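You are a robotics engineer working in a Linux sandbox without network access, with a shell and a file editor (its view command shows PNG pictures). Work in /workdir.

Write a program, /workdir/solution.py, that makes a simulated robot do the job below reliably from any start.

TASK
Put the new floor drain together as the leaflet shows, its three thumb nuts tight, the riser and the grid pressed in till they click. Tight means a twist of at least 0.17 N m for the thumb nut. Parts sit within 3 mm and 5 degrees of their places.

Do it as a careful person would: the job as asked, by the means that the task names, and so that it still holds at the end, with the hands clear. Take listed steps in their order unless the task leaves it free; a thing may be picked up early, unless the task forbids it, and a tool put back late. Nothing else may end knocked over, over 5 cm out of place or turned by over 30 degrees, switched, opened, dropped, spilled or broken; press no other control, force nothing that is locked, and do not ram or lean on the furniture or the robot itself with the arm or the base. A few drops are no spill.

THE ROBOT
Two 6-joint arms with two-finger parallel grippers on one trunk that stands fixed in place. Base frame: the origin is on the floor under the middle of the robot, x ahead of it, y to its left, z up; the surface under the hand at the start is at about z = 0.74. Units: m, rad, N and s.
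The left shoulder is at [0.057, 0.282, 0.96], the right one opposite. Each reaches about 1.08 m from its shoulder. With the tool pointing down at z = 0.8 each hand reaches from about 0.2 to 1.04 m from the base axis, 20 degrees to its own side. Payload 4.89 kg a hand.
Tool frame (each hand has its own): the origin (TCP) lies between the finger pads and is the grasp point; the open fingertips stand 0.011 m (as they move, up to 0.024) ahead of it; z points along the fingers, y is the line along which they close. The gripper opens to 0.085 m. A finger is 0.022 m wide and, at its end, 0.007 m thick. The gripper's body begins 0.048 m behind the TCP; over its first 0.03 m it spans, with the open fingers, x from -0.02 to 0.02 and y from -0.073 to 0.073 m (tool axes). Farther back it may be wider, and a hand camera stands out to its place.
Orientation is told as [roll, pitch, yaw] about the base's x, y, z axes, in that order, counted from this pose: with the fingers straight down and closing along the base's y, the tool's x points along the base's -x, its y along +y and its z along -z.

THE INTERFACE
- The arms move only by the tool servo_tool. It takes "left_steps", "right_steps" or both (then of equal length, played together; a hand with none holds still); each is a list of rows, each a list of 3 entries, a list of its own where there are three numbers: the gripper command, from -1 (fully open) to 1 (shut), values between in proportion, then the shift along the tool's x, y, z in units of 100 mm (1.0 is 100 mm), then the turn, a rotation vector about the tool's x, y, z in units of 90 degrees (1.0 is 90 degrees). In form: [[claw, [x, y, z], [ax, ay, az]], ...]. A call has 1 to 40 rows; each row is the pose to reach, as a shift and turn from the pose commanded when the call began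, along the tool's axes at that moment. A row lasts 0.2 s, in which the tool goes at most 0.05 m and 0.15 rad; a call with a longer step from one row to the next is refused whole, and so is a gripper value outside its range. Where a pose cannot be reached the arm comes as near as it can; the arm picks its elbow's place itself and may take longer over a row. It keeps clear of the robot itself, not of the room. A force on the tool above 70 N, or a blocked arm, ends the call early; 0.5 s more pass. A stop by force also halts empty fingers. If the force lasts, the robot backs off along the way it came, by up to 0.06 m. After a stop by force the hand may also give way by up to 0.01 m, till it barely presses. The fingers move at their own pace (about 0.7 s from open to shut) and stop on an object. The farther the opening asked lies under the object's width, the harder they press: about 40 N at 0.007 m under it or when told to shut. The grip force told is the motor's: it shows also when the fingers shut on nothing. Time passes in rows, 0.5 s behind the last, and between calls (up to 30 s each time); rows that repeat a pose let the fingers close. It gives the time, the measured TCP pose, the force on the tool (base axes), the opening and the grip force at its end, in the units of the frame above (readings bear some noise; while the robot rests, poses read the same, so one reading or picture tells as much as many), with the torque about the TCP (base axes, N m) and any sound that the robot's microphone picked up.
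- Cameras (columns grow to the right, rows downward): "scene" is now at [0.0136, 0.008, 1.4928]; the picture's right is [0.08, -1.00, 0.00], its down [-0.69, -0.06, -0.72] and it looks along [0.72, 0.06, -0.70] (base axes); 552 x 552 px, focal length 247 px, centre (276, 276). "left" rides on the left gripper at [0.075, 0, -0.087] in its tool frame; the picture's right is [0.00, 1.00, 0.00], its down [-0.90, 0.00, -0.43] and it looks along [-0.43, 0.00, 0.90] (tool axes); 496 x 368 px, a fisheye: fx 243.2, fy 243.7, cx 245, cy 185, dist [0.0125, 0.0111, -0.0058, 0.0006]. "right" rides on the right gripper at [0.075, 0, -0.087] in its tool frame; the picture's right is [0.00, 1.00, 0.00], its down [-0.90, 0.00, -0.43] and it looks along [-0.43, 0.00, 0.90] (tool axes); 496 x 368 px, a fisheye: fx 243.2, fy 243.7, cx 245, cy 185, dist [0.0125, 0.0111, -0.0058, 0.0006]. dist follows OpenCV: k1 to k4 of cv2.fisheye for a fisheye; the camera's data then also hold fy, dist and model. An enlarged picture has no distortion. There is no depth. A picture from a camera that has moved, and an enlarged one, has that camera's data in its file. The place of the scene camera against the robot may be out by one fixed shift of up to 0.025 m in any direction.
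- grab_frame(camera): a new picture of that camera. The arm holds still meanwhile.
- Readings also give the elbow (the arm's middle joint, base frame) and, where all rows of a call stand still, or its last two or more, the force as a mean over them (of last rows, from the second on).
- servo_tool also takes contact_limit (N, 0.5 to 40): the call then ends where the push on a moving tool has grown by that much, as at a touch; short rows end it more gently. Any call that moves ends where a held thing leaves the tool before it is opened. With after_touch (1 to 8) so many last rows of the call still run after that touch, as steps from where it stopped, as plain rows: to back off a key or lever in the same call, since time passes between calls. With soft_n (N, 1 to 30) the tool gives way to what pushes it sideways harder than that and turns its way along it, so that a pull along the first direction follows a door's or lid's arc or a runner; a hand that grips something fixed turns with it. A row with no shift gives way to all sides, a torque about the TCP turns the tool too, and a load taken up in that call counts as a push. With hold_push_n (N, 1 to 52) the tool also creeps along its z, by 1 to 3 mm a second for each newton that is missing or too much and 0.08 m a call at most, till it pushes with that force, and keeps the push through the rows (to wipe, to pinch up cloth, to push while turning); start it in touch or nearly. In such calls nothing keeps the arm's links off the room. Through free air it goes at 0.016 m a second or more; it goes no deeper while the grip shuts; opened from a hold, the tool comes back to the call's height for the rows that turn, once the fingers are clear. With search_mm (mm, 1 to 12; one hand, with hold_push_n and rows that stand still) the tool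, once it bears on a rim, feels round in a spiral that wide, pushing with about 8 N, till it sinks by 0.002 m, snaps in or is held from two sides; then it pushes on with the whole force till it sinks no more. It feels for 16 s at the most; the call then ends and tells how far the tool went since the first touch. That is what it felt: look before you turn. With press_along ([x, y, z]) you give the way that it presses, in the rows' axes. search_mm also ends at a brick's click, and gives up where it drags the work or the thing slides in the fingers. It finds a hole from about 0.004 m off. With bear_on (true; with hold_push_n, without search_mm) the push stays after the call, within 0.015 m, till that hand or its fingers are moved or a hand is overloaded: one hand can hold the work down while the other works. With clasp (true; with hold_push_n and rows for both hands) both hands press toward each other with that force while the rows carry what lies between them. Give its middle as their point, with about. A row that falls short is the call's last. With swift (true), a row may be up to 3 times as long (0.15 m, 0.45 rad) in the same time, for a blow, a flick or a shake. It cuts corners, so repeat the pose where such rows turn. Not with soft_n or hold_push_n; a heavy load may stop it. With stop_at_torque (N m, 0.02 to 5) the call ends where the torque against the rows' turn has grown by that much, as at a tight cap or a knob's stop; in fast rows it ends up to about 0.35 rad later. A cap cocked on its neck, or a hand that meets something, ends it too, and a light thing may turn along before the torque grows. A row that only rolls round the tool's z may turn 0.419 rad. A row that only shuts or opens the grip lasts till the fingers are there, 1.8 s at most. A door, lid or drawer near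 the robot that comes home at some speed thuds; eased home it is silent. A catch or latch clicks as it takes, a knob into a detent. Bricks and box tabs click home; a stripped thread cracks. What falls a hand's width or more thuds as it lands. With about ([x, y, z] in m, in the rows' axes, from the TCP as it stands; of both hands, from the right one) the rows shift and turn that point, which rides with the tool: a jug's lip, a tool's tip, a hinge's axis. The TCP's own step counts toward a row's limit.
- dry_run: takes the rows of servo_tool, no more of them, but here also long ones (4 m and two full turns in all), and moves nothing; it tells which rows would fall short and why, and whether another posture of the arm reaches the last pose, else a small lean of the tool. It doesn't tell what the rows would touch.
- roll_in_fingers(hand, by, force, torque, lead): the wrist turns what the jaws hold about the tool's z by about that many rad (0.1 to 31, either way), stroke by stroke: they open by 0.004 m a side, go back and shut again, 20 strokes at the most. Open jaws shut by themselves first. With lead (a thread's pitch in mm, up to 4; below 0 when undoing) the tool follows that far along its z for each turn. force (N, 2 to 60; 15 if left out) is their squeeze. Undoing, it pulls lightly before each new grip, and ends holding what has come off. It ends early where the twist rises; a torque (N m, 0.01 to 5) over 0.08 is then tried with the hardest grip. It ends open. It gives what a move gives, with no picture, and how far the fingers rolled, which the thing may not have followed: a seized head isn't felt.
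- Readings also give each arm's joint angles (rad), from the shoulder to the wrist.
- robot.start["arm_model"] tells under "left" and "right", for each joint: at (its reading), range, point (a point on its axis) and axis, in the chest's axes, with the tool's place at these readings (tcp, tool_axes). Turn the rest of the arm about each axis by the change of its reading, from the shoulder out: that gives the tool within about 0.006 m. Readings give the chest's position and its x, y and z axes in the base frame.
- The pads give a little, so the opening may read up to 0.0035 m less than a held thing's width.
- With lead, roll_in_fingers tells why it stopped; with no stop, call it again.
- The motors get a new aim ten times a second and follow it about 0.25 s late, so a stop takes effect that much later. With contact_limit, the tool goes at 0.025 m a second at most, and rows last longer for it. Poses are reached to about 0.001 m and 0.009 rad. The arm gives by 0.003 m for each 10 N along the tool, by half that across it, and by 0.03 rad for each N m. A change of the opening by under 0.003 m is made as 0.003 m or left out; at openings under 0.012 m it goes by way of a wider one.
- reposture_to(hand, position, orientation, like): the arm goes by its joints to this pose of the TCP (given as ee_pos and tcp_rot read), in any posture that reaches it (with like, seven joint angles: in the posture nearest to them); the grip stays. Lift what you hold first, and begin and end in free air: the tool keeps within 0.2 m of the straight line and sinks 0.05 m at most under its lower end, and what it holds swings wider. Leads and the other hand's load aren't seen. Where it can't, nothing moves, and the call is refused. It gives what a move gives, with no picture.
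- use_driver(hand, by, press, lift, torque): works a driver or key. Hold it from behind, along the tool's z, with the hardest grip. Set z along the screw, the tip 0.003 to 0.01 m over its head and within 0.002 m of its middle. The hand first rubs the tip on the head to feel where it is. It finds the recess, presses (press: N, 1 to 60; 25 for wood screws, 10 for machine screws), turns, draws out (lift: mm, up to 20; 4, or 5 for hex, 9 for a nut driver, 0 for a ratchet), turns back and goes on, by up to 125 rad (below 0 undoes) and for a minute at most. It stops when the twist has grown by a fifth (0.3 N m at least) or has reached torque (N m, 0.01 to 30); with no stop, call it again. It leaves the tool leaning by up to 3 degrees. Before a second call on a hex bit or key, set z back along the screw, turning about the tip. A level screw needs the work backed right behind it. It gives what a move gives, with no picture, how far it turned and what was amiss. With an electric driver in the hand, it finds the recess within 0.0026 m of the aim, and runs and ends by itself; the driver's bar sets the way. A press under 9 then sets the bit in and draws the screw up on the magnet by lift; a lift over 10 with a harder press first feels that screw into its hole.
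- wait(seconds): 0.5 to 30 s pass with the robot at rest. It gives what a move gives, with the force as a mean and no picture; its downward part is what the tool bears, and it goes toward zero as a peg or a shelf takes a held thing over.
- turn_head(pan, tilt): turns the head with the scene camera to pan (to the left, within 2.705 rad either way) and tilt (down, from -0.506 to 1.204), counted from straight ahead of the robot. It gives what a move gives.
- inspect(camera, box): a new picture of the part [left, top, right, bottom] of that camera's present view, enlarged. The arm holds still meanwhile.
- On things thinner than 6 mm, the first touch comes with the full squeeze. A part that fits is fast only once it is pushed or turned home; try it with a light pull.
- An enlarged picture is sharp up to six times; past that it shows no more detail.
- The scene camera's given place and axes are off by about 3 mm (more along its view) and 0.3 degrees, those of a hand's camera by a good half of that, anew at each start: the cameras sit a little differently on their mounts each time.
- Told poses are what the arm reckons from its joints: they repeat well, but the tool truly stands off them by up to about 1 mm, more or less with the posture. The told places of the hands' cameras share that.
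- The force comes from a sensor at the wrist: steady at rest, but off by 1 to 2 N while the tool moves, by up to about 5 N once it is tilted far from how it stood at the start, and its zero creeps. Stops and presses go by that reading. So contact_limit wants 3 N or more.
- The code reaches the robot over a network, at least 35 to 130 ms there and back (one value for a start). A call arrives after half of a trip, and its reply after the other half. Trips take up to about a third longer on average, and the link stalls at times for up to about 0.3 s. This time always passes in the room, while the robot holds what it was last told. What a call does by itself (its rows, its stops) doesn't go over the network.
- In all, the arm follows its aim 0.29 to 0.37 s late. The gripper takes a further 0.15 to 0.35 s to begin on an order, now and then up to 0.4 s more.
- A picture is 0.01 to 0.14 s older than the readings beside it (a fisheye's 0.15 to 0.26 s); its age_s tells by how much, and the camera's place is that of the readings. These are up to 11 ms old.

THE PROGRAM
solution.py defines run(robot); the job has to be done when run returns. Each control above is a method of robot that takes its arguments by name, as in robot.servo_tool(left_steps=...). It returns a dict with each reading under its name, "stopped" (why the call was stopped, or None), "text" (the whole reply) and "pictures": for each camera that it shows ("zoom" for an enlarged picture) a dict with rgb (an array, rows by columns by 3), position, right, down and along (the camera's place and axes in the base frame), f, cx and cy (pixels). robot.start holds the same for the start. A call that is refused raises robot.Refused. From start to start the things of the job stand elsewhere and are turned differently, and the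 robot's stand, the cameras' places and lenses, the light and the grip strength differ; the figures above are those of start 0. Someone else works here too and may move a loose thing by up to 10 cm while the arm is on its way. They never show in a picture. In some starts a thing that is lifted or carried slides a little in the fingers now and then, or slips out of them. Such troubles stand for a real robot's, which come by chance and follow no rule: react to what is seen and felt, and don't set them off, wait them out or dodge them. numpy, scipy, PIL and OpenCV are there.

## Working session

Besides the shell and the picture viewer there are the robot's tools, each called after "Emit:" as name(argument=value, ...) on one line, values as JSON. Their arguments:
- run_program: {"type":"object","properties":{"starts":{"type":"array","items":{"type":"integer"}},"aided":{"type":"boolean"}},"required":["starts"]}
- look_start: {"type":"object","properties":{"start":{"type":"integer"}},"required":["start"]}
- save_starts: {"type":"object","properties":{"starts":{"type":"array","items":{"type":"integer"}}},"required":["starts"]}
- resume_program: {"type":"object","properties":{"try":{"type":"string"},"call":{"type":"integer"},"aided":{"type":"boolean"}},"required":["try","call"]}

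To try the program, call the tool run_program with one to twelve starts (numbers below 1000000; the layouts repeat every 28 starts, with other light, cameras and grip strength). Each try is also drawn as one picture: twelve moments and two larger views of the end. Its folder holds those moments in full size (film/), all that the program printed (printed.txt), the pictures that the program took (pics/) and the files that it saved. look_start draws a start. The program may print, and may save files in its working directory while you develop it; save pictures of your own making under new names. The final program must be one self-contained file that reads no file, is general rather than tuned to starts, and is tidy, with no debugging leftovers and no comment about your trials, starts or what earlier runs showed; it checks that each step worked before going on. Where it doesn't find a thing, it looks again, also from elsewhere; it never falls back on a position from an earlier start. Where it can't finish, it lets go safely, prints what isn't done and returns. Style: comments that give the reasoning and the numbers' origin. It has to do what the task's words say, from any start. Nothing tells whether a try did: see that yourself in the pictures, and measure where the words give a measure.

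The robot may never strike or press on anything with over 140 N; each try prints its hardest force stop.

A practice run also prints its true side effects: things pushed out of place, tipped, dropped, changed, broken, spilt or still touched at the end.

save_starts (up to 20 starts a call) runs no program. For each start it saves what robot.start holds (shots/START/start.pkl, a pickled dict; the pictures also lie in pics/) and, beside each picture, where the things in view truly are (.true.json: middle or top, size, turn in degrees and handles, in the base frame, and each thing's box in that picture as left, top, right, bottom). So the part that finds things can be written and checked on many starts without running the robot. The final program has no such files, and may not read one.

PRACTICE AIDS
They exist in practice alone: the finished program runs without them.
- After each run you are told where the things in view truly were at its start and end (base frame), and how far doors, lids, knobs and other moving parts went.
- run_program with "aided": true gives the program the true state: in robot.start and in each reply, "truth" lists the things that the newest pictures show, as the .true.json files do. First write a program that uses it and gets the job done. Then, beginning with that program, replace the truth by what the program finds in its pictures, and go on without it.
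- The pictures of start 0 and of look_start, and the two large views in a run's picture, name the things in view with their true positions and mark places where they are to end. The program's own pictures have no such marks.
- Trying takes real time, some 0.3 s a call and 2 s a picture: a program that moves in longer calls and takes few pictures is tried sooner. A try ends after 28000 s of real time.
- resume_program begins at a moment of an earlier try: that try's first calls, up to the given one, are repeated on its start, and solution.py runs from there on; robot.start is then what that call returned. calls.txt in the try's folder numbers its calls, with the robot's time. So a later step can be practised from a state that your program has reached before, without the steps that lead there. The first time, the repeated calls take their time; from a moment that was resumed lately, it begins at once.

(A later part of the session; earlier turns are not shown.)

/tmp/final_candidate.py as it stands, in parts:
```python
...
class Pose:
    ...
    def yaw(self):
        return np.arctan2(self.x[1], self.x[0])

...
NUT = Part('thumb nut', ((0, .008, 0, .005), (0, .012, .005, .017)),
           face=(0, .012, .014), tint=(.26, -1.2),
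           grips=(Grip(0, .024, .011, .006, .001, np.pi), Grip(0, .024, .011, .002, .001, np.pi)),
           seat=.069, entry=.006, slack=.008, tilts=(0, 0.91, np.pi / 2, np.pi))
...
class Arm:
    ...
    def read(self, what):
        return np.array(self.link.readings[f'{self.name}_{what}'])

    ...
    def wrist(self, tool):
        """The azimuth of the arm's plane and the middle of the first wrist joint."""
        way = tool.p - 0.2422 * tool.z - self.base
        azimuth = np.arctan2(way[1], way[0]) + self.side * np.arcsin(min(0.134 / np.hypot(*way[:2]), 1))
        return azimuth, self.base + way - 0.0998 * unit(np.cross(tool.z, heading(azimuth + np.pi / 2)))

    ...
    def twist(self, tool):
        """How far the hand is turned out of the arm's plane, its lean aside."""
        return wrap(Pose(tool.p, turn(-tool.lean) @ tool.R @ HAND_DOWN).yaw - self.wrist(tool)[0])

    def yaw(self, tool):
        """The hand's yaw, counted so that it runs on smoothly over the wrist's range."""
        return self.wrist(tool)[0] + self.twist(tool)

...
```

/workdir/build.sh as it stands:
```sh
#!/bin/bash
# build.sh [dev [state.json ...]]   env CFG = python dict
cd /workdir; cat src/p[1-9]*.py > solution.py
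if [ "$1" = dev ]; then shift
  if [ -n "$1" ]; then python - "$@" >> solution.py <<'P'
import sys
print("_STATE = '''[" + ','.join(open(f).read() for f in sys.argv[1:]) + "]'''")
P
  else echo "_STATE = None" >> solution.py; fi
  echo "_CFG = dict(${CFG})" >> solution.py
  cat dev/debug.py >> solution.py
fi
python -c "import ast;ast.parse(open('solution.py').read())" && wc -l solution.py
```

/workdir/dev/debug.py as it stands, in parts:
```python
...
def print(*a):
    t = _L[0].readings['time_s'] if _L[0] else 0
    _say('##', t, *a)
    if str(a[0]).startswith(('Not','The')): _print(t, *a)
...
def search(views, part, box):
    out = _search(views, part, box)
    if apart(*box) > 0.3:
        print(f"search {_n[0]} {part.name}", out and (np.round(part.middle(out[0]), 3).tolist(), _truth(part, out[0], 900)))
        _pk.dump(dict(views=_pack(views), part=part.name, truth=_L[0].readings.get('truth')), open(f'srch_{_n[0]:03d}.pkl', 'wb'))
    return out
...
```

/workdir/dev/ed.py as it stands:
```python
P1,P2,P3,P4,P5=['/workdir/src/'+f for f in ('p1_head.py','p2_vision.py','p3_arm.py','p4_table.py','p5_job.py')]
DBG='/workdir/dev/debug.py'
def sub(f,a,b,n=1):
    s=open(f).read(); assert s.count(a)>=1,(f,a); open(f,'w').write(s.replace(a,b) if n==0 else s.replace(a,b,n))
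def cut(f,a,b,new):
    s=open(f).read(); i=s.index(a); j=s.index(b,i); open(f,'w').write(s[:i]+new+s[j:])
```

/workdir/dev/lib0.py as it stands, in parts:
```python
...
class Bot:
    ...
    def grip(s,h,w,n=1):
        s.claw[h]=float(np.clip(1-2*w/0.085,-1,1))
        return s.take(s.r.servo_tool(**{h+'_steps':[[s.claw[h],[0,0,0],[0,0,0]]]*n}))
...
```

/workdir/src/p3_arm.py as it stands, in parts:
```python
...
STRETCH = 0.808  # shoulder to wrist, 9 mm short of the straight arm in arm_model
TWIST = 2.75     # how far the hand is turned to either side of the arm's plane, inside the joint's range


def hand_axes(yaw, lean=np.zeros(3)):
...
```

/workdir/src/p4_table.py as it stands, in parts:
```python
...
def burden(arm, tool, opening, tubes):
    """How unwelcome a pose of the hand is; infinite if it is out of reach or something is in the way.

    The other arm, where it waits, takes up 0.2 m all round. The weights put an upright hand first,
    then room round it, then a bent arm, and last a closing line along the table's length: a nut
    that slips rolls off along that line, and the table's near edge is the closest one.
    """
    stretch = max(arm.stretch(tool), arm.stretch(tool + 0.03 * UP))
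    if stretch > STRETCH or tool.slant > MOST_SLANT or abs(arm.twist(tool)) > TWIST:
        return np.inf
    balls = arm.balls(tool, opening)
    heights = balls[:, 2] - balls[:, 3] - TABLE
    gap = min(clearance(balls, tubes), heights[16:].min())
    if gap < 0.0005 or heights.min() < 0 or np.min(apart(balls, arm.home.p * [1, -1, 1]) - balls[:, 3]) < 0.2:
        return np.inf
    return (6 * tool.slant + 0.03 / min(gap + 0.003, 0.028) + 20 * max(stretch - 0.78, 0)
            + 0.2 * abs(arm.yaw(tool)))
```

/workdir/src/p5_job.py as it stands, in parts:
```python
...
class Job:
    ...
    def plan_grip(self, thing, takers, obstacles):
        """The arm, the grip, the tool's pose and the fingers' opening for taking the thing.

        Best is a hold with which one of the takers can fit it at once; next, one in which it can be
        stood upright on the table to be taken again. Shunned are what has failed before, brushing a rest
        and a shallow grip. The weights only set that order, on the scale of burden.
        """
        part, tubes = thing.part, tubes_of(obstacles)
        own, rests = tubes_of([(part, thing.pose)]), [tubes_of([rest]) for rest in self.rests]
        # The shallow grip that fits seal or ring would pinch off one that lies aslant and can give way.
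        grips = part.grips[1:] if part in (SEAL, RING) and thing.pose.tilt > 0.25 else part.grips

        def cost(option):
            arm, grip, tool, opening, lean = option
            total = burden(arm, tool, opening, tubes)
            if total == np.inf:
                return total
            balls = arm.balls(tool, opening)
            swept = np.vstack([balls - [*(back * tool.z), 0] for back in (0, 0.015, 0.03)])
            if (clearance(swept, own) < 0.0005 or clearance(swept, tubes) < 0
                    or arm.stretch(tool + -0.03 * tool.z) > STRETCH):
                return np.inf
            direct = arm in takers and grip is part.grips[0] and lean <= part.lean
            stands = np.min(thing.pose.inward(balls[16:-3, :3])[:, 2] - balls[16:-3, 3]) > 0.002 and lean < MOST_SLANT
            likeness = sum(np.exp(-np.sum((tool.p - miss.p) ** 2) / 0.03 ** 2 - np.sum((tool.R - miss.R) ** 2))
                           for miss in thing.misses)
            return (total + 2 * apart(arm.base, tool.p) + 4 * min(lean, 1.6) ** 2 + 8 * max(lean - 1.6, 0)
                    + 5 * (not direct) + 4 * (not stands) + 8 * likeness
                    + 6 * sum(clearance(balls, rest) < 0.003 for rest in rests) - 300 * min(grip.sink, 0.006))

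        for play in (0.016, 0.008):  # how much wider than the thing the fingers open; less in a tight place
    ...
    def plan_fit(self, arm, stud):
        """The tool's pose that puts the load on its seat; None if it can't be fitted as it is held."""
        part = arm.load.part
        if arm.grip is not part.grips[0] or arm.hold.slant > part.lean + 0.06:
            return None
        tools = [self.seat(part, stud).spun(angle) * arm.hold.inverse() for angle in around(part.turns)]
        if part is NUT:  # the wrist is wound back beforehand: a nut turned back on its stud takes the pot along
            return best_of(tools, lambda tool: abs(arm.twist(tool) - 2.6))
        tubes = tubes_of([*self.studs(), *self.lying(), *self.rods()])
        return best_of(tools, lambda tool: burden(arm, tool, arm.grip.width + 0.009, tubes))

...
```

```bash
cd /workdir && awk '/d151|discern 151/{f=1} f' runs/051_start229/log.txt | grep -v "travel<hover\|inspect\|pins\|grasp<pick" | cut -c1-170 | sed -n 1,110p | sed -e 's/F=.*w=/w=/'
```

```text
## 298.6 discern 151 thumb nut q=0.88 mid=[0.7567, -0.0721, 0.7485] tilt=0.0 err [-1.3 -0.1  0.5] tilt 0 yaw 24.0 cpu=2.4
## 298.6 >> 151 start_nut
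## 298.6 >> 151 pick thumb nut
   plan right 0 slant 0.00 lean 0.00 twist 0.23
152 t=303.7 r travel<pick<bring p=[0.7563, -0.0714, 0.8678] r=[0.0, 0.0, 0.52] w=0.0852 g=0.0   
   fit thumb nut q=0.92 p=[0.7567, -0.0726, 0.7402] moved(tool)=[ 0.3 -0.5 -0.2] tilt=0.0 err [-1.3 -0.6  0.7] tilt 0 yaw 24.0
   fit thumb nut q=0.71 p=[0.7568, -0.0722, 0.7402] moved(tool)=[-0.5  0.  -0. ] tilt=0.4 err [-0.1 -0.1 -0.3] tilt 1 yaw 24.0
158 t=311.6 r carry<_dropcarry<line_up p=[0.757, -0.0728, 0.8742] r=[0.0, 0.01, 0.52] w=0.0236 g=34.3   
159 t=316.2 r carry<_dropcarry<line_up p=[0.7801, -0.0622, 0.8748] r=[-0.0, 0.0, 2.97] w=0.0236 g=35.2   
   fit thumb nut q=0.73 p=[0.7789, -0.0613, 0.8454] moved(tool)=[-1.4 -0.6  0. ] tilt=0.3 err [-0.1  0.7 -0.1] tilt 0 yaw 164.0
   fit clamp ring q=0.95 p=[0.845, 0.0191, 0.8028] moved(tool)=[ 0.9 -2.1 -1.5] tilt=0.0 err [-0.   0.1 -0.2] tilt 1 yaw -100.0
162 t=318.1 r travel<lower<bring p=[0.7818, 0.0303, 0.8737] r=[-0.0, 0.0, 2.97] w=0.0236 g=34.8   
163 t=319.7 r lower<bring<start_nut p=[0.7817, 0.0298, 0.8523] r=[-0.0, 0.0, 2.97] w=0.0236 g=35.6   
164 t=321.2 r lower<bring<start_nut p=[0.782, 0.0301, 0.8434] r=[0.0, 0.0, 2.96] w=0.0236 g=35.0 {'contact_limit': 4} STOP stopped in row 1 (r
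165 t=326.3 r roll<catch_thread<lower p=[0.7815, 0.0306, 0.8427] r=[0.0, -0.0, -2.35] w=0.0236 g=21.6 {'stop_at_torque': 0.06}  
166 t=328.0 r catch_thread<lower<bring p=[0.7816, 0.0304, 0.8461] r=[0.0, -0.01, -2.35] w=0.0236 g=21.1   
167 t=329.2 r catch_thread<lower<bring p=[0.7813, 0.0306, 0.8435] r=[0.0, -0.0, -2.35] w=0.0236 g=21.5   
168 t=333.4 r roll<start_nut<work p=[0.7815, 0.0305, 0.8433] r=[0.0, 0.0, -3.13] w=0.0337 g=0.1   
169 t=338.6 r roll<start_nut<work p=[0.7823, 0.0298, 0.8426] r=[-0.0, -0.0, -2.34] w=0.024 g=16.5 {'stop_at_torque': 0.06}  
170 t=340.1 r set_fingers<start_nut<work p=[0.7819, 0.0301, 0.8426] r=[-0.0, -0.0, -2.34] w=0.034 g=0.1   
   fit clamp ring q=0.96 p=[0.8428, 0.0163, 0.8028] moved(tool)=[ 3.  -1.8 -0. ] tilt=0.0 err [-0.2  0.3 -0.2] tilt 1 yaw -103.0
   fit thumb nut q=0.83 p=[0.7798, 0.0296, 0.8139] moved(tool)=[ 1.5 -1.4  0.9] tilt=0.0 err [-1.2 -0.4  1.4] tilt 0 yaw -101.0
## 346.1 >> 174 start_nut
## 346.1 >> 174 pick thumb nut
   plan left 0 slant 0.00 lean 0.00 twist 0.13
175 t=351.2 r travel<park<engage p=[0.5495, -0.4197, 0.9999] r=[0.0, -0.0, 0.0] w=0.0852 g=0.0   
176 t=353.4 l travel<pick<bring p=[0.6499, 0.2056, 0.8675] r=[-0.0, 0.0, -0.0] w=0.0848 g=0.0   
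   fit thumb nut q=0.92 p=[0.6496, 0.202, 0.7402] moved(tool)=[ 0.5 -3.9 -0.2] tilt=0.0 err [-0.4 -0.   0.7] tilt 0 yaw -32.0
   fit thumb nut q=0.72 p=[0.6498, 0.2022, 0.7402] moved(tool)=[-0.1 -0.4 -0. ] tilt=0.3 err [-0.2 -0.8 -0.3] tilt 0 yaw -32.0
## 359.3 >> 181 set_down left
182 t=360.6 l carry<_dropcarry<set_down p=[0.6497, 0.2026, 0.7891] r=[0.0, -0.0, 0.0] w=0.024 g=34.7   
183 t=361.6 l carry<_dropcarry<set_down p=[0.68, 0.1848, 0.7883] r=[0.0, -0.0, 0.0] w=0.024 g=34.6   
184 t=363.5 l set_down<bring<start_nut p=[0.6803, 0.1849, 0.7691] r=[-0.0, -0.0, -0.0] w=0.024 g=34.2 {'contact_limit': 4} STOP stopped in row 1 
185 t=365.1 l set_fingers<release<set_down p=[0.6803, 0.1849, 0.7691] r=[-0.0, -0.0, -0.0] w=0.0328 g=0.1   
186 t=366.2 l set_down<bring<start_nut p=[0.6806, 0.1851, 0.7995] r=[-0.0, -0.0, -0.0] w=0.0328 g=0.1   
## 366.2 >> 186 pick thumb nut
   plan right 0 slant 0.00 lean 0.00 twist -0.62
187 t=368.6 l travel<park<engage p=[0.6806, 0.185, 0.8675] r=[-0.0, -0.0, -0.0] w=0.0328 g=0.0   
188 t=370.9 l travel<park<engage p=[0.5509, 0.4191, 1.0013] r=[0.0, 0.0, 0.0] w=0.0852 g=0.1   
189 t=374.9 r travel<pick<bring p=[0.6804, 0.1842, 0.8673] r=[-0.0, -0.0, 0.0] w=0.0852 g=0.0   
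   fit thumb nut q=0.87 p=[0.6796, 0.1855, 0.7402] moved(tool)=[ 0.4  0.5 -0.2] tilt=0.0 err [-0.4 -0.5  0.7] tilt 0 yaw -32.0
   fit thumb nut q=0.73 p=[0.6794, 0.1858, 0.7402] moved(tool)=[ 0.1 -0.2  0. ] tilt=0.3 err [-0.6 -0.2 -0.3] tilt 1 yaw -32.0
195 t=382.4 r carry<_dropcarry<line_up p=[0.6798, 0.1857, 0.7889] r=[0.0, 0.0, 0.0] w=0.024 g=34.8   
196 t=386.5 r carry<_dropcarry<line_up p=[0.6918, -0.0091, 0.7889] r=[0.0, 0.0, 2.17] w=0.024 g=35.3   
197 t=387.7 r carry<_dropcarry<line_up p=[0.7108, -0.0177, 0.7882] r=[-0.0, 0.0, 2.36] w=0.024 g=33.9   
198 t=388.7 r carry<_dropcarry<line_up p=[0.7117, -0.0188, 0.8148] r=[0.0, -0.0, 2.36] w=0.024 g=35.0   
199 t=390.0 r carry<_dropcarry<line_up p=[0.7313, -0.0262, 0.8152] r=[0.0, -0.0, 2.54] w=0.024 g=34.5   
200 t=391.2 r carry<_dropcarry<line_up p=[0.7312, -0.0277, 0.8732] r=[-0.0, 0.0, 2.54] w=0.024 g=34.6   
201 t=392.8 r carry<_dropcarry<line_up p=[0.7705, -0.0453, 0.874] r=[0.0, -0.0, 2.9] w=0.024 g=35.2   
   fit thumb nut q=0.73 p=[0.7702, -0.0449, 0.8454] moved(tool)=[-0.7 -0.4  0. ] tilt=0.3 err [ 0.2  0.2 -0.1] tilt 1 yaw 134.0
   fit clamp ring q=0.91 p=[0.8432, 0.0164, 0.8024] moved(tool)=[ 0.4 -0.2  0.4] tilt=0.0 err [ 0.2  0.4 -0.6] tilt 1 yaw -103.0
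204 t=394.8 r travel<lower<bring p=[0.8612, -0.0445, 0.8733] r=[0.0, 0.0, 2.9] w=0.024 g=34.9   
205 t=396.4 r lower<bring<start_nut p=[0.8602, -0.0443, 0.8516] r=[0.0, 0.0, 2.9] w=0.024 g=35.0   
206 t=397.9 r lower<bring<start_nut p=[0.8617, -0.0453, 0.8429] r=[0.0, 0.0, 2.91] w=0.024 g=34.7 {'contact_limit': 4} STOP stopped in row 1 (r
207 t=401.7 r roll<catch_thread<lower p=[0.8607, -0.0452, 0.8422] r=[0.0, 0.0, -2.45] w=0.024 g=21.6 {'stop_at_torque': 0.06}  
208 t=403.4 r catch_thread<lower<bring p=[0.861, -0.0452, 0.8452] r=[0.0, 0.0, -2.46] w=0.024 g=21.7   
209 t=404.6 r catch_thread<lower<bring p=[0.861, -0.0455, 0.8431] r=[-0.01, 0.0, -2.46] w=0.024 g=21.5   
210 t=408.9 r roll<start_nut<work p=[0.8612, -0.045, 0.8434] r=[-0.0, 0.0, 3.04] w=0.034 g=0.0   
211 t=415.0 r roll<start_nut<work p=[0.8612, -0.045, 0.8426] r=[-0.0, 0.0, -2.46] w=0.0231 g=16.2 {'stop_at_torque': 0.06}  
212 t=416.4 r set_fingers<start_nut<work p=[0.8612, -0.045, 0.8426] r=[-0.0, 0.0, -2.46] w=0.0337 g=0.1   
   fit clamp ring q=0.93 p=[0.8425, 0.0162, 0.8004] moved(tool)=[0.7 0.1 2.1] tilt=0.0 err [-0.5 -0.8 -0.6] tilt 0 yaw -104.0
   fit thumb nut q=0.89 p=[0.8598, -0.0453, 0.8125] moved(tool)=[ 0.3  0.1 -0.1] tilt=0.0 err [-1.2 -0.3  0. ] tilt 0 yaw -128.0
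## 422.7 >> 216 start_nut
## 422.7 >> 216 pick thumb nut
   plan left 0 slant 0.00 lean 0.00 twist -0.02
217 t=427.6 r travel<park<engage p=[0.5502, -0.4199, 1.0004] r=[0.0, -0.0, 0.0] w=0.0852 g=0.2   
218 t=429.8 l travel<pick<bring p=[0.6127, 0.2975, 0.8679] r=[0.0, -0.0, 0.0] w=0.0852 g=0.0   
   fit thumb nut q=0.93 p=[0.6127, 0.2984, 0.7401] moved(tool)=[ 0.3  1.1 -0.1] tilt=0.0 err [-0.3 -0.6  0.6] tilt 0 yaw -27.0
   fit thumb nut q=0.73 p=[0.6131, 0.2982, 0.7401] moved(tool)=[-0.4 -0.2  0. ] tilt=0.1 err [ 0.1 -0.8 -0.4] tilt 0 yaw -27.0
224 t=437.2 l carry<_dropcarry<line_up p=[0.6124, 0.2982, 0.7889] r=[0.0, -0.0, 0.0] w=0.024 g=35.1   
225 t=441.0 l carry<_dropcarry<line_up p=[0.819, 0.1248, 0.788] r=[0.0, -0.0, 2.0] w=0.024 g=35.0   
226 t=442.3 l carry<_dropcarry<line_up p=[0.8188, 0.1246, 0.8742] r=[0.0, 0.0, 2.0] w=0.024 g=34.7   
227 t=443.9 l carry<_dropcarry<line_up p=[0.8572, 0.092, 0.8744] r=[-0.0, 0.0, 2.37] w=0.024 g=34.9   
   fit thumb nut q=0.74 p=[0.8556, 0.0933, 0.8456] moved(tool)=[-1.8  0.3 -0. ] tilt=0.3 err [-1.4 -0.7  0.1] tilt 0 yaw 109.0
## 443.9 >> 228 set_down left
229 t=445.2 l carry<_dropcarry<set_down p=[0.8571, 0.0919, 0.8487] r=[-0.0, 0.0, 2.37] w=0.024 g=35.0   
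230 t=447.2 l carry<_dropcarry<set_down p=[0.8582, 0.1182, 0.8489] r=[-0.0, 0.0, 1.65] w=0.024 g=34.9   
231 t=448.3 l carry<_dropcarry<set_down p=[0.8581, 0.119, 0.8134] r=[-0.0, 0.0, 1.65] w=0.024 g=34.9   
232 t=449.3 l carry<_dropcarry<set_down p=[0.8575, 0.1233, 0.8119] r=[-0.0, -0.0, 1.52] w=0.024 g=34.3   
233 t=450.3 l carry<_dropcarry<set_down p=[0.8587, 0.1242, 0.7887] r=[-0.0, -0.0, 1.52] w=0.024 g=34.7   
234 t=453.1 l carry<_dropcarry<set_down p=[0.8598, 0.1701, 0.789] r=[-0.01, -0.0, 0.26] w=0.024 g=34.7   
235 t=455.1 l set_down<bring<start_nut p=[0.8601, 0.1704, 0.7688] r=[0.0, -0.0, 0.26] w=0.024 g=34.7 {'contact_limit': 4} STOP stopped in row 1
236 t=456.5 l set_fingers<release<set_down p=[0.8601, 0.1704, 0.7688] r=[0.0, -0.0, 0.26] w=0.0328 g=0.0   
237 t=457.7 l set_down<bring<start_nut p=[0.86, 0.1695, 0.7986] r=[0.0, 0.0, 0.26] w=0.0328 g=0.0   
## 457.7 >> 237 pick thumb nut
   plan left 0 slant 0.00 lean 0.00 twist 0.40
238 t=459.8 l travel<pick<bring p=[0.86, 0.1695, 0.868] r=[0.0, 0.0, 0.26] w=0.0328 g=0.0   
239 t=461.7 l travel<pick<bring p=[0.8596, 0.1703, 0.8682] r=[-0.0, 0.0, 0.26] w=0.0852 g=0.1   
   fit thumb nut q=0.90 p=[0.8602, 0.1711, 0.74] moved(tool)=[-0.5  1.  -0. ] tilt=0.0 err [-0.8 -0.9  0.5] tilt 0 yaw -12.0
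   fit thumb nut q=0.72 p=[0.8602, 0.1715, 0.74] moved(tool)=[-0.1 -0.1 -0. ] tilt=0.4 err [-0.8 -0.6 -0.5] tilt 0 yaw -12.0
245 t=468.5 l carry<_dropcarry<line_up p=[0.8602, 0.1713, 0.7894] r=[0.0, 0.0, 0.26] w=0.024 g=35.4   
246 t=471.7 l carry<_dropcarry<line_up p=[0.8967, 0.1248, 0.7896] r=[0.0, -0.0, 1.84] w=0.024 g=35.0   
247 t=472.8 l carry<_dropcarry<line_up p=[0.8971, 0.1257, 0.8193] r=[0.0, 0.0, 1.84] w=0.024 g=34.9   
248 t=474.2 l carry<_dropcarry<line_up p=[0.9056, 0.1136, 0.8189] r=[0.0, 0.0, 2.22] w=0.024 g=34.7   
249 t=475.4 l carry<_dropcarry<line_up p=[0.9054, 0.1139, 0.8747] r=[0.0, 0.0, 2.22] w=0.024 g=34.4   
250 t=476.7 l carry<_dropcarry<line_up p=[0.9064, 0.1131, 0.8752] r=[0.0, 0.0, 2.29] w=0.024 g=34.6   
   fit thumb nut q=0.73 p=[0.9053, 0.114, 0.8457] moved(tool)=[-1.3  0.2 -0. ] tilt=0.1 err [-0.8  0.1  0.2] tilt 1 yaw 104.0
## 476.7 >> 251 set_down left
252 t=478.1 l carry<_dropcarry<set_down p=[0.9064, 0.1128, 0.8192] r=[0.0, 0.0, 2.29] w=0.024 g=34.9   
253 t=479.8 l carry<_dropcarry<set_down p=[0.9038, 0.1246, 0.8194] r=[0.0, 0.0, 1.86] w=0.024 g=35.1   
254 t=480.8 l carry<_dropcarry<set_down p=[0.9032, 0.1231, 0.7898] r=[0.0, 0.0, 1.86] w=0.024 g=34.6   
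255 t=484.6 l carry<_dropcarry<set_down p=[0.8903, 0.1703, 0.7891] r=[0.0, -0.0, -0.0] w=0.024 g=34.9   
256 t=486.5 l set_down<bring<start_nut p=[0.8897, 0.1697, 0.7693] r=[0.0, -0.0, -0.0] w=0.024 g=34.8 {'contact_limit': 4} STOP stopped in row 
257 t=487.9 l set_fingers<release<set_down p=[0.8897, 0.1697, 0.7693] r=[0.0, 0.0, -0.0] w=0.0328 g=0.1   
258 t=489.0 l set_down<bring<start_nut p=[0.8894, 0.1696, 0.7989] r=[0.0, 0.0, -0.0] w=0.0328 g=0.2   
## 489.0 >> 258 pick thumb nut
   plan left 0 slant 0.00 lean 0.00 twist 0.14
259 t=490.9 l travel<pick<bring p=[0.8897, 0.1696, 0.8684] r=[0.0, 0.0, -0.0] w=0.0328 g=0.2   
260 t=492.9 l travel<pick<bring p=[0.8898, 0.1701, 0.8686] r=[0.0, -0.0, -0.0] w=0.0852 g=0.2   
   fit thumb nut q=0.91 p=[0.8898, 0.1699, 0.7399] moved(tool)=[ 0.2 -0.1  0.1] tilt=0.0 err [-0.2 -1.1  0.4] tilt 0 yaw -27.0
```

```bash
cd /workdir && cat > dev/nutstat.py <<'P'
import re,glob,sys,numpy as np
for run in sys.argv[1:]:
    out=[]
    for f in sorted(glob.glob(f'runs/{run}*/log.txt')):
        L=open(f).read().split('\n'); first=None; yaw=0
        for i,l in enumerate(L):
            m=re.search(r' r=\[(.*?)\]',l)
            if m: yaw=float(m.group(1).split(',')[2])
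            if 'sight_load' in l and 'fit thumb nut' in L[i+1]:
                v=np.array(re.search(r'moved\(tool\)=\[(.*?)\]',L[i+1]).group(1).split(),float)
                e=re.search(r'err \[(.*?)\]',L[i+1]); 
                if 'grasp' in l: first=v; y0=yaw
                elif first is not None: out.append((*(v-first),y0,yaw,int(f.split('start')[1].split('/')[0])))
    o=np.array(out); d=np.linalg.norm(o[:,:3],axis=1)
    print(run,len(o),'mean',o[:,:3].mean(0).round(2),'sd',o[:,:3].std(0).round(2),'over1.2',(d>1.2).sum(), np.sort(d).round(1)[::-1][:14])
    print(o[d>1.1].round(2))
P
python dev/nutstat.py 045 048 050 051
```

```text
Traceback (most recent call last):
  File "/workdir/dev/nutstat.py", line 14, in <module>
    o=np.array(out); d=np.linalg.norm(o[:,:3],axis=1)
                                      ~^^^^^^
IndexError: too many indices for array: array is 1-dimensional, but 2 were indexed
```

```bash
cd /workdir && python dev/nutstat.py 042 048 050 051
```

```text
042 35 mean [ 0.13 -0.01  0.  ] sd [0.6  0.27 0.  ] over1.2 2 [2.7 1.4 0.9 0.8 0.7 0.7 0.7 0.6 0.6 0.5 0.4 0.4 0.4 0.4]
[[  2.7   -0.5    0.    -0.     2.38 152.  ]
 [  1.4    0.2   -0.     2.1    2.28 157.  ]]
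048 39 mean [-0.1  -0.01  0.  ] sd [0.58 0.31 0.  ] over1.2 2 [2.1 2.  1.1 0.9 0.8 0.7 0.7 0.6 0.5 0.5 0.5 0.5 0.5 0.5]
[[ -1.9    0.5    0.     1.57   3.05 177.  ]
 [ -1.1    0.2    0.    -0.79   3.03 177.  ]
 [ -2.1   -0.3   -0.     0.78   3.03 177.  ]]
050 90 mean [0.08 0.02 0.  ] sd [0.34 0.26 0.02] over1.2 0 [1.1 1.  1.  1.  0.9 0.9 0.7 0.7 0.6 0.6 0.6 0.6 0.6 0.6]
[]
051 39 mean [-0.33  0.39  0.  ] sd [0.73 0.46 0.  ] over1.2 7 [2.4 1.8 1.5 1.5 1.5 1.3 1.2 1.2 1.1 1.1 1.1 1.1 1.1 1. ]
[[-9.00e-01  9.00e-01 -0.00e+00 -5.20e-01  2.74e+00  2.28e+02]
 [-1.40e+00  5.00e-01 -0.00e+00  0.00e+00  2.37e+00  2.29e+02]
 [-1.20e+00  3.00e-01  0.00e+00  2.60e-01  2.29e+00  2.29e+02]
 [-1.40e+00  5.00e-01  0.00e+00  0.00e+00  2.37e+00  2.29e+02]
 [-1.40e+00  4.00e-01 -0.00e+00 -0.00e+00  2.37e+00  2.29e+02]
 [-1.00e+00  6.00e-01 -0.00e+00  0.00e+00  2.37e+00  2.29e+02]
 [-1.80e+00  2.00e-01 -0.00e+00 -0.00e+00  2.78e+00  2.31e+02]
 [ 2.30e+00  5.00e-01  0.00e+00  5.30e-01  2.79e+00  2.31e+02]
 [ 8.00e-01 -8.00e-01  0.00e+00 -7.80e-01  2.80e+00  2.32e+02]
 [-8.00e-01  8.00e-01  0.00e+00 -1.00e-02  2.36e+00  2.33e+02]]
```

```bash
cd /workdir && python - <<'P'
exec(open('/workdir/dev/ed.py').read())
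cut(P4,'''    The other arm, where it waits, takes up 0.2 m all round.''','''    stretch = max(''','''    The other arm, where it waits, takes up 0.2 m all round. The weights put an upright hand first,
    then room round it, then a bent arm and an untwisted wrist.
    """
''')
sub(P4,"0.2 * abs(arm.yaw(tool)))","0.2 * abs(arm.twist(tool)))")
sub(P3,'''inside the joint's range
''','''inside the joint's range
WOUND = 2.6      # the twist at which a nut is set on its stud, with nearly all that range ahead
''')
sub(P5,"abs(arm.twist(tool) - 2.6))","abs(arm.twist(tool) - WOUND))")
sub(P5,'''        stood upright on the table to be taken again. Shunned are what has failed before, brushing a rest
        and a shallow grip. The weights only set that order, on the scale of burden.
''','''        stood upright on the table to be taken again. Shunned are what has failed before, brushing a rest,
        a shallow grip, and turning a nut in the air, as the changing light upsets the check of its hold.
        The weights only set that order, on the scale of burden.
''')
sub(P5,'''                    + 5 * (not direct) + 4 * (not stands) + 8 * likeness
''','''                    + 5 * (not direct) + 4 * (not stands) + 8 * likeness
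                    + 0.7 * (part is NUT) * abs(arm.twist(tool) - WOUND)
''')
P
sed -n 64,86p src/p4_table.py; CFG="" ./build.sh dev
```

```text
                yield tool + max(TABLE + 0.0007 - corner, 0) * UP, max(abs(lean), grip.cant)


def burden(arm, tool, opening, tubes):
    """How unwelcome a pose of the hand is; infinite if it is out of reach or something is in the way.

    The other arm, where it waits, takes up 0.2 m all round. The weights put an upright hand first,
    then room round it, then a bent arm and an untwisted wrist.
    """
    stretch = max(arm.stretch(tool), arm.stretch(tool + 0.03 * UP))
    if stretch > STRETCH or tool.slant > MOST_SLANT or abs(arm.twist(tool)) > TWIST:
        return np.inf
    balls = arm.balls(tool, opening)
    heights = balls[:, 2] - balls[:, 3] - TABLE
    gap = min(clearance(balls, tubes), heights[16:].min())
    if gap < 0.0005 or heights.min() < 0 or np.min(apart(balls, arm.home.p * [1, -1, 1]) - balls[:, 3]) < 0.2:
        return np.inf
    return (6 * tool.slant + 0.03 / min(gap + 0.003, 0.028) + 20 * max(stretch - 0.78, 0)
            + 0.2 * abs(arm.twist(tool)))
2040 solution.py
```

Emit:
run_program(starts=[253,257,259,262,263,264,265,266,267,268,269,270], aided=true)

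```text
start 253: the program ran to its end; ended at 802 s after 414 calls; force stops 0; side effects: none; picture: runs/054_start253/film.png
truly, at the start (base frame, m): drain pot middle [0.863, 0.062, 0.777], turned -90.0 degrees; trap cup middle [1.04, 0.004, 0.762], turned -44.0 degrees; flange seal middle [0.928, -0.163, 0.754], turned -97.0 degrees; clamp ring middle [0.902, 0.372, 0.756], turned -64.0 degrees; hair sieve middle [1.078, 0.265, 0.754], turned -14.0 degrees; thumb nut middle [0.942, 0.175, 0.748], turned -96.0 degrees; thumb nut middle [0.808, 0.199, 0.748], turned 2.0 degrees; thumb nut middle [0.722, 0.132, 0.748], turned -173.0 degrees; drain riser middle [0.759, -0.166, 0.782], turned 114.0 degrees; drain grid middle [0.86, -0.368, 0.748], turned 120.0 degrees; ring rest middle [0.902, 0.372, 0.746], turned -64.0 degrees
truly, at the end (base frame, m): drain pot middle [0.831, 0.047, 0.777], turned -95.0 degrees; trap cup middle [0.82, 0.049, 0.766], turned -110.0 degrees; flange seal middle [0.82, 0.048, 0.798], turned -91.0 degrees; clamp ring middle [0.82, 0.048, 0.805], turned -95.0 degrees; hair sieve middle [0.821, 0.049, 0.82], turned -44.0 degrees; thumb nut middle [0.847, -0.01, 0.817], turned 20.0 degrees; thumb nut middle [0.857, 0.101, 0.817], turned 97.0 degrees; thumb nut middle [0.756, 0.054, 0.817], turned -39.0 degrees; drain riser middle [0.82, 0.048, 0.8], turned 88.0 degrees; drain grid middle [0.82, 0.048, 0.846], turned 175.0 degrees; ring rest middle [0.901, 0.372, 0.746], turned -64.0 degrees
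684.1 The riser has clicked in.
794.6 The grid has clicked in.
801.5 The drain is put together.

start 257: the program ran to its end; ended at 796 s after 413 calls; force stops 0; side effects: none; picture: runs/054_start257/film.png
truly, at the start (base frame, m): drain pot middle [0.856, 0.016, 0.777], turned -99.0 degrees; trap cup middle [0.73, 0.193, 0.762], turned -118.0 degrees; flange seal middle [0.887, -0.174, 0.754], turned -98.0 degrees; clamp ring middle [0.741, 0.347, 0.756], turned -88.0 degrees; hair sieve middle [0.879, 0.306, 0.754], turned -4.0 degrees; thumb nut middle [0.613, 0.299, 0.748], turned -27.0 degrees; thumb nut middle [0.65, 0.202, 0.748], turned -32.0 degrees; thumb nut middle [0.689, -0.004, 0.748], turned 19.0 degrees; drain riser middle [0.697, -0.29, 0.782], turned 85.0 degrees; drain grid middle [0.678, -0.137, 0.748], turned 81.0 degrees; ring rest middle [0.741, 0.347, 0.746], turned -88.0 degrees
truly, at the end (base frame, m): drain pot middle [0.838, 0.024, 0.777], turned -122.0 degrees; clamp ring middle [0.829, 0.03, 0.805], turned -123.0 degrees; hair sieve middle [0.828, 0.03, 0.82], turned -27.0 degrees; thumb nut middle [0.826, -0.034, 0.817], turned 84.0 degrees; thumb nut middle [0.885, 0.06, 0.817], turned 1.0 degrees; thumb nut middle [0.775, 0.065, 0.817], turned 172.0 degrees; drain riser middle [0.829, 0.03, 0.8], turned 45.0 degrees; drain grid middle [0.829, 0.03, 0.846], turned 58.0 degrees; ring rest middle [0.741, 0.347, 0.746], turned -88.0 degrees
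643.5 The riser has clicked in.
789.5 The grid has clicked in.
796.3 The drain is put together.

start 259: the program ran to its end; ended at 763 s after 389 calls; force stops 0; side effects: none; picture: runs/054_start259/film.png
truly, at the start (base frame, m): drain pot middle [0.833, -0.098, 0.777], turned -84.0 degrees; trap cup middle [0.674, -0.035, 0.762], turned 23.0 degrees; flange seal middle [0.874, -0.272, 0.754], turned -98.0 degrees; clamp ring middle [0.738, 0.269, 0.756], turned -88.0 degrees; hair sieve middle [0.934, 0.13, 0.754], turned 76.0 degrees; thumb nut middle [0.674, -0.24, 0.748], turned 48.0 degrees; thumb nut middle [0.723, 0.056, 0.748], turned -39.0 degrees; thumb nut middle [0.981, -0.076, 0.748], turned -121.0 degrees; drain riser middle [0.965, -0.429, 0.782], turned 137.0 degrees; drain grid middle [0.747, -0.479, 0.748], turned -14.0 degrees; ring rest middle [0.738, 0.269, 0.746], turned -88.0 degrees
truly, at the end (base frame, m): drain pot middle [0.809, -0.078, 0.777], turned -94.0 degrees; trap cup middle [0.798, -0.077, 0.766], turned 8.0 degrees; flange seal middle [0.797, -0.077, 0.798], turned -111.0 degrees; clamp ring middle [0.798, -0.077, 0.805], turned -94.0 degrees; hair sieve middle [0.798, -0.078, 0.82], turned 62.0 degrees; thumb nut middle [0.734, -0.073, 0.817], turned -157.0 degrees; thumb nut middle [0.833, -0.024, 0.817], turned 54.0 degrees; thumb nut middle [0.826, -0.135, 0.817], turned -53.0 degrees; drain riser middle [0.798, -0.077, 0.8], turned 153.0 degrees; drain grid middle [0.798, -0.077, 0.846], turned -4.0 degrees; ring rest middle [0.738, 0.269, 0.746], turned -88.0 degrees; seal rest middle [0.874, -0.272, 0.746], turned -98.0 degrees
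670.5 The riser has clicked in.
756.2 The grid has clicked in.
763.0 The drain is put together.

start 262: the program ran to its end; ended at 789 s after 396 calls; force stops 0; side effects: none; picture: runs/054_start262/film.png
truly, at the start (base frame, m): drain pot middle [0.864, 0.024, 0.777], turned -106.0 degrees; trap cup middle [1.025, 0.047, 0.762], turned -126.0 degrees; flange seal middle [0.926, -0.192, 0.754], turned -70.0 degrees; clamp ring middle [0.833, 0.353, 0.756], turned -111.0 degrees; hair sieve middle [0.803, 0.186, 0.754], turned -167.0 degrees; thumb nut middle [0.691, 0.194, 0.748], turned -78.0 degrees; thumb nut middle [0.721, -0.005, 0.748], turned 46.0 degrees; thumb nut middle [0.785, -0.209, 0.748], turned 95.0 degrees; drain riser middle [0.958, -0.412, 0.782], turned -131.0 degrees; drain grid middle [0.773, -0.363, 0.748], turned 18.0 degrees; ring rest middle [0.833, 0.353, 0.746], turned -111.0 degrees
truly, at the end (base frame, m): drain pot middle [0.843, 0.017, 0.777], turned -110.0 degrees; trap cup middle [0.833, 0.02, 0.766], turned -97.0 degrees; flange seal middle [0.832, 0.021, 0.798], turned -100.0 degrees; clamp ring middle [0.833, 0.021, 0.805], turned -110.0 degrees; hair sieve middle [0.833, 0.021, 0.82], turned -168.0 degrees; thumb nut middle [0.882, 0.062, 0.817], turned 15.0 degrees; thumb nut middle [0.773, 0.043, 0.817], turned -94.0 degrees; thumb nut middle [0.844, -0.042, 0.817], turned -121.0 degrees; drain riser middle [0.833, 0.021, 0.8], turned -142.0 degrees; drain grid middle [0.833, 0.021, 0.846], turned 69.0 degrees; ring rest middle [0.833, 0.353, 0.746], turned -111.0 degrees
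701.2 The riser has clicked in.
781.6 The grid has clicked in.
788.5 The drain is put together.

start 263: the program ran to its end; ended at 803 s after 397 calls; force stops 0; side effects: none; picture: runs/054_start263/film.png
truly, at the start (base frame, m): drain pot middle [0.745, 0.033, 0.777], turned -92.0 degrees; trap cup middle [0.713, 0.156, 0.762], turned -92.0 degrees; flange seal middle [0.89, -0.156, 0.754], turned -128.0 degrees; clamp ring middle [0.764, 0.299, 0.756], turned -100.0 degrees; hair sieve middle [0.927, 0.122, 0.754], turned 60.0 degrees; thumb nut middle [0.608, -0.113, 0.748], turned -174.0 degrees; thumb nut middle [0.62, -0.019, 0.748], turned 90.0 degrees; thumb nut middle [0.717, -0.16, 0.748], turned -134.0 degrees; drain riser middle [0.691, -0.29, 0.782], turned 7.0 degrees; drain grid middle [0.856, -0.405, 0.748], turned 65.0 degrees; seal rest middle [0.89, -0.156, 0.746], turned -128.0 degrees; ring rest middle [0.764, 0.299, 0.746], turned -100.0 degrees
truly, at the end (base frame, m): drain pot middle [0.745, 0.029, 0.777], turned -98.0 degrees; trap cup middle [0.734, 0.03, 0.766], turned -40.0 degrees; clamp ring middle [0.733, 0.03, 0.805], turned -99.0 degrees; hair sieve middle [0.734, 0.03, 0.82], turned 52.0 degrees; thumb nut middle [0.773, 0.081, 0.817], turned 132.0 degrees; thumb nut middle [0.67, 0.039, 0.817], turned -129.0 degrees; thumb nut middle [0.758, -0.029, 0.817], turned 0.0 degrees; drain riser middle [0.733, 0.03, 0.8], turned 27.0 degrees; drain grid middle [0.733, 0.03, 0.846], turned 83.0 degrees; ring rest middle [0.764, 0.299, 0.746], turned -100.0 degrees
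712.1 The riser has clicked in.
795.3 The grid has clicked in.
802.8 The drain is put together.

start 264: the program ran to its end; ended at 849 s after 424 calls; force stops 0; side effects: none; picture: runs/054_start264/film.png
truly, at the start (base frame, m): drain pot middle [0.737, 0.104, 0.777], turned -94.0 degrees; trap cup middle [0.94, 0.089, 0.762], turned -35.0 degrees; flange seal middle [0.875, -0.225, 0.754], turned -117.0 degrees; clamp ring middle [0.741, 0.309, 0.756], turned -91.0 degrees; hair sieve middle [0.952, -0.087, 0.754], turned -179.0 degrees; thumb nut middle [0.608, 0.168, 0.748], turned -15.0 degrees; thumb nut middle [0.869, 0.331, 0.748], turned 77.0 degrees; thumb nut middle [0.664, -0.082, 0.748], turned 72.0 degrees; drain riser middle [0.674, -0.242, 0.782], turned 176.0 degrees; drain grid middle [0.79, -0.39, 0.748], turned 114.0 degrees; ring rest middle [0.741, 0.309, 0.746], turned -91.0 degrees
truly, at the end (base frame, m): drain pot middle [0.743, 0.1, 0.777], turned -99.0 degrees; trap cup middle [0.732, 0.102, 0.766], turned -84.0 degrees; flange seal middle [0.732, 0.102, 0.798], turned -135.0 degrees; clamp ring middle [0.732, 0.102, 0.805], turned -100.0 degrees; hair sieve middle [0.733, 0.101, 0.82], turned -168.0 degrees; thumb nut middle [0.669, 0.112, 0.817], turned 115.0 degrees; thumb nut middle [0.773, 0.152, 0.817], turned 151.0 degrees; thumb nut middle [0.755, 0.042, 0.817], turned -164.0 degrees; drain riser middle [0.732, 0.102, 0.8], turned 148.0 degrees; drain grid middle [0.732, 0.102, 0.846], turned 171.0 degrees; ring rest middle [0.741, 0.309, 0.746], turned -91.0 degrees
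748.7 The riser has clicked in.
841.1 The grid has clicked in.
848.8 The drain is put together.

start 265: the program ran to its end; ended at 740 s after 377 calls; force stops 0; side effects: none; picture: runs/054_start265/film.png
truly, at the start (base frame, m): drain pot middle [0.751, 0.034, 0.777], turned -95.0 degrees; trap cup middle [0.895, 0.012, 0.762], turned 104.0 degrees; flange seal middle [0.869, -0.207, 0.754], turned -71.0 degrees; clamp ring middle [0.769, 0.267, 0.756], turned -98.0 degrees; hair sieve middle [0.972, 0.223, 0.754], turned -16.0 degrees; thumb nut middle [0.626, 0.193, 0.748], turned -72.0 degrees; thumb nut middle [0.611, -0.045, 0.748], turned 0.0 degrees; thumb nut middle [0.693, -0.162, 0.748], turned 49.0 degrees; drain riser middle [0.709, -0.282, 0.782], turned 178.0 degrees; drain grid middle [0.761, -0.484, 0.748], turned 103.0 degrees; ring rest middle [0.769, 0.267, 0.746], turned -98.0 degrees; seal rest middle [0.869, -0.207, 0.746], turned -71.0 degrees
truly, at the end (base frame, m): drain pot middle [0.753, 0.031, 0.777], turned -99.0 degrees; trap cup middle [0.742, 0.033, 0.766], turned 104.0 degrees; flange seal middle [0.742, 0.033, 0.798], turned -91.0 degrees; clamp ring middle [0.742, 0.033, 0.805], turned -100.0 degrees; hair sieve middle [0.742, 0.033, 0.82], turned -34.0 degrees; thumb nut middle [0.783, 0.082, 0.817], turned 7.0 degrees; thumb nut middle [0.679, 0.043, 0.817], turned 139.0 degrees; thumb nut middle [0.765, -0.027, 0.817], turned -155.0 degrees; drain riser middle [0.742, 0.033, 0.8], turned -111.0 degrees; drain grid middle [0.742, 0.033, 0.846], turned 171.0 degrees; ring rest middle [0.769, 0.267, 0.746], turned -98.0 degrees
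650.0 The riser has clicked in.
732.7 The grid has clicked in.
739.5 The drain is put together.

start 266: the program ran to its end; ended at 787 s after 408 calls; force stops 0; side effects: none; picture: runs/054_start266/film.png
truly, at the start (base frame, m): drain pot middle [0.818, -0.11, 0.777], turned 10.0 degrees; trap cup middle [0.967, -0.136, 0.762], turned -12.0 degrees; flange seal middle [0.91, -0.298, 0.754], turned -92.0 degrees; clamp ring middle [0.843, 0.224, 0.756], turned -109.0 degrees; hair sieve middle [0.974, 0.013, 0.754], turned -4.0 degrees; thumb nut middle [0.675, 0.057, 0.748], turned -53.0 degrees; thumb nut middle [0.66, -0.182, 0.748], turned 134.0 degrees; thumb nut middle [0.687, 0.154, 0.748], turned -145.0 degrees; drain riser middle [0.67, -0.365, 0.782], turned -15.0 degrees; drain grid middle [0.961, -0.495, 0.748], turned 69.0 degrees; ring rest middle [0.843, 0.224, 0.746], turned -109.0 degrees
truly, at the end (base frame, m): drain pot middle [0.783, -0.092, 0.777], turned 3.0 degrees; trap cup middle [0.784, -0.103, 0.766], turned -78.0 degrees; flange seal middle [0.782, -0.103, 0.798], turned -108.0 degrees; clamp ring middle [0.784, -0.103, 0.805], turned -116.0 degrees; hair sieve middle [0.784, -0.104, 0.82], turned -21.0 degrees; thumb nut middle [0.837, -0.068, 0.817], turned 57.0 degrees; thumb nut middle [0.726, -0.075, 0.817], turned -135.0 degrees; thumb nut middle [0.787, -0.167, 0.817], turned -54.0 degrees; drain riser middle [0.784, -0.103, 0.8], turned 58.0 degrees; drain grid middle [0.784, -0.103, 0.846], turned 93.0 degrees; ring rest middle [0.843, 0.225, 0.746], turned -109.0 degrees
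670.8 The riser has clicked in.
780.5 The grid has clicked in.
787.2 The drain is put together.

start 267: the program ran to its end; ended at 732 s after 374 calls; force stops 0; side effects: none; picture: runs/054_start267/film.png
truly, at the start (base frame, m): drain pot middle [0.675, -0.074, 0.777], turned -1.0 degrees; trap cup middle [0.627, 0.34, 0.762], turned -82.0 degrees; flange seal middle [0.755, -0.246, 0.754], turned -87.0 degrees; clamp ring middle [0.751, 0.291, 0.756], turned -88.0 degrees; hair sieve middle [0.961, 0.189, 0.754], turned 177.0 degrees; thumb nut middle [0.89, 0.089, 0.748], turned 124.0 degrees; thumb nut middle [0.705, 0.135, 0.748], turned 146.0 degrees; thumb nut middle [0.769, 0.146, 0.748], turned 121.0 degrees; drain riser middle [0.844, -0.03, 0.782], turned -148.0 degrees; drain grid middle [0.718, -0.48, 0.748], turned 52.0 degrees; ring rest middle [0.751, 0.291, 0.746], turned -88.0 degrees; seal rest middle [0.755, -0.246, 0.746], turned -87.0 degrees
truly, at the end (base frame, m): drain pot middle [0.679, -0.071, 0.777], turned -2.0 degrees; trap cup middle [0.679, -0.082, 0.766], turned -113.0 degrees; flange seal middle [0.679, -0.083, 0.798], turned -49.0 degrees; clamp ring middle [0.678, -0.082, 0.805], turned -122.0 degrees; hair sieve middle [0.678, -0.082, 0.82], turned 165.0 degrees; thumb nut middle [0.676, -0.146, 0.817], turned -99.0 degrees; thumb nut middle [0.735, -0.052, 0.817], turned -79.0 degrees; thumb nut middle [0.624, -0.049, 0.817], turned -159.0 degrees; drain riser middle [0.678, -0.082, 0.8], turned -122.0 degrees; drain grid middle [0.678, -0.082, 0.846], turned 88.0 degrees; ring rest middle [0.751, 0.291, 0.746], turned -88.0 degrees; seal rest middle [0.755, -0.246, 0.746], turned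 -87.0 degrees
641.3 The riser has clicked in.
725.7 The grid has clicked in.
731.8 The drain is put together.

start 268: the program ran to its end; ended at 1034 s after 545 calls; force stops 0; side effects: none; picture: runs/054_start268/film.png
truly, at the start (base frame, m): drain pot middle [0.769, 0.04, 0.777], turned -90.0 degrees; trap cup middle [0.64, 0.198, 0.762], turned 123.0 degrees; flange seal middle [0.901, -0.191, 0.754], turned -80.0 degrees; clamp ring middle [0.727, 0.344, 0.756], turned -83.0 degrees; hair sieve middle [0.946, 0.014, 0.754], turned 89.0 degrees; thumb nut middle [0.634, 0.087, 0.748], turned 167.0 degrees; thumb nut middle [0.8, 0.172, 0.748], turned -35.0 degrees; thumb nut middle [0.919, -0.082, 0.748], turned 55.0 degrees; drain riser middle [0.712, -0.266, 0.782], turned -4.0 degrees; drain grid middle [0.852, -0.384, 0.748], turned 156.0 degrees; ring rest middle [0.727, 0.344, 0.746], turned -83.0 degrees; seal rest middle [0.901, -0.191, 0.746], turned -80.0 degrees
truly, at the end (base frame, m): drain pot middle [0.772, 0.041, 0.777], turned -98.0 degrees; trap cup middle [0.761, 0.043, 0.766], turned 72.0 degrees; clamp ring middle [0.761, 0.043, 0.805], turned -98.0 degrees; hair sieve middle [0.761, 0.042, 0.82], turned 111.0 degrees; thumb nut middle [0.697, 0.052, 0.817], turned 128.0 degrees; thumb nut middle [0.8, 0.093, 0.817], turned 97.0 degrees; thumb nut middle [0.784, -0.017, 0.817], turned 169.0 degrees; drain riser middle [0.761, 0.043, 0.8], turned 63.0 degrees; drain grid middle [0.761, 0.043, 0.846], turned 172.0 degrees; ring rest middle [0.727, 0.344, 0.746], turned -83.0 degrees
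946.9 The riser has clicked in.
1027.2 The grid has clicked in.
1034.4 The drain is put together.

start 269: the program ran to its end; ended at 888 s after 450 calls; force stops 0; side effects: none; picture: runs/054_start269/film.png
truly, at the start (base frame, m): drain pot middle [0.796, 0.082, 0.777], turned -90.0 degrees; trap cup middle [0.741, 0.236, 0.762], turned -98.0 degrees; flange seal middle [0.931, -0.126, 0.754], turned -116.0 degrees; clamp ring middle [0.781, 0.407, 0.756], turned -57.0 degrees; hair sieve middle [1.028, 0.273, 0.754], turned -155.0 degrees; thumb nut middle [0.879, 0.199, 0.748], turned -170.0 degrees; thumb nut middle [0.813, -0.043, 0.748], turned 89.0 degrees; thumb nut middle [0.722, -0.057, 0.748], turned -114.0 degrees; drain riser middle [0.732, -0.407, 0.782], turned -51.0 degrees; drain grid middle [0.952, -0.315, 0.748], turned -42.0 degrees; ring rest middle [0.781, 0.407, 0.746], turned -57.0 degrees
truly, at the end (base frame, m): drain pot middle [0.797, 0.081, 0.777], turned -93.0 degrees; trap cup middle [0.785, 0.081, 0.766], turned -101.0 degrees; clamp ring middle [0.785, 0.081, 0.805], turned -93.0 degrees; hair sieve middle [0.785, 0.081, 0.82], turned -171.0 degrees; thumb nut middle [0.821, 0.135, 0.817], turned -9.0 degrees; thumb nut middle [0.814, 0.024, 0.817], turned -141.0 degrees; thumb nut middle [0.722, 0.085, 0.817], turned 14.0 degrees; drain riser middle [0.785, 0.081, 0.8], turned -65.0 degrees; drain grid middle [0.785, 0.081, 0.846], turned -4.0 degrees; ring rest middle [0.781, 0.407, 0.746], turned -57.0 degrees
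803.8 The riser has clicked in.
880.6 The grid has clicked in.
888.3 The drain is put together.

start 270: the program ran to its end; ended at 868 s after 432 calls; force stops 0; side effects: none; picture: runs/054_start270/film.png
truly, at the start (base frame, m): drain pot middle [0.819, 0.063, 0.777], turned -86.0 degrees; trap cup middle [0.632, 0.267, 0.762], turned 82.0 degrees; flange seal middle [0.827, -0.117, 0.754], turned -90.0 degrees; clamp ring middle [0.74, 0.423, 0.756], turned -72.0 degrees; hair sieve middle [0.839, 0.253, 0.754], turned -153.0 degrees; thumb nut middle [0.666, -0.076, 0.748], turned -34.0 degrees; thumb nut middle [0.736, 0.292, 0.748], turned 137.0 degrees; thumb nut middle [0.682, 0.014, 0.748], turned -165.0 degrees; drain riser middle [0.665, -0.165, 0.782], turned -90.0 degrees; drain grid middle [0.795, -0.266, 0.748], turned -160.0 degrees; ring rest middle [0.74, 0.423, 0.746], turned -72.0 degrees
truly, at the end (base frame, m): drain pot middle [0.825, 0.052, 0.777], turned -98.0 degrees; trap cup middle [0.814, 0.054, 0.766], turned 24.0 degrees; flange seal middle [0.814, 0.054, 0.798], turned -107.0 degrees; clamp ring middle [0.814, 0.054, 0.805], turned -97.0 degrees; hair sieve middle [0.814, 0.054, 0.82], turned -171.0 degrees; thumb nut middle [0.838, -0.005, 0.817], turned 17.0 degrees; thumb nut middle [0.853, 0.104, 0.817], turned -146.0 degrees; thumb nut middle [0.75, 0.062, 0.817], turned -33.0 degrees; drain riser middle [0.814, 0.054, 0.8], turned -119.0 degrees; drain grid middle [0.814, 0.054, 0.846], turned -97.0 degrees; ring rest middle [0.74, 0.423, 0.746], turned -72.0 degrees
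765.7 The riser has clicked in.
860.8 The grid has clicked in.
868.2 The drain is put together.
```

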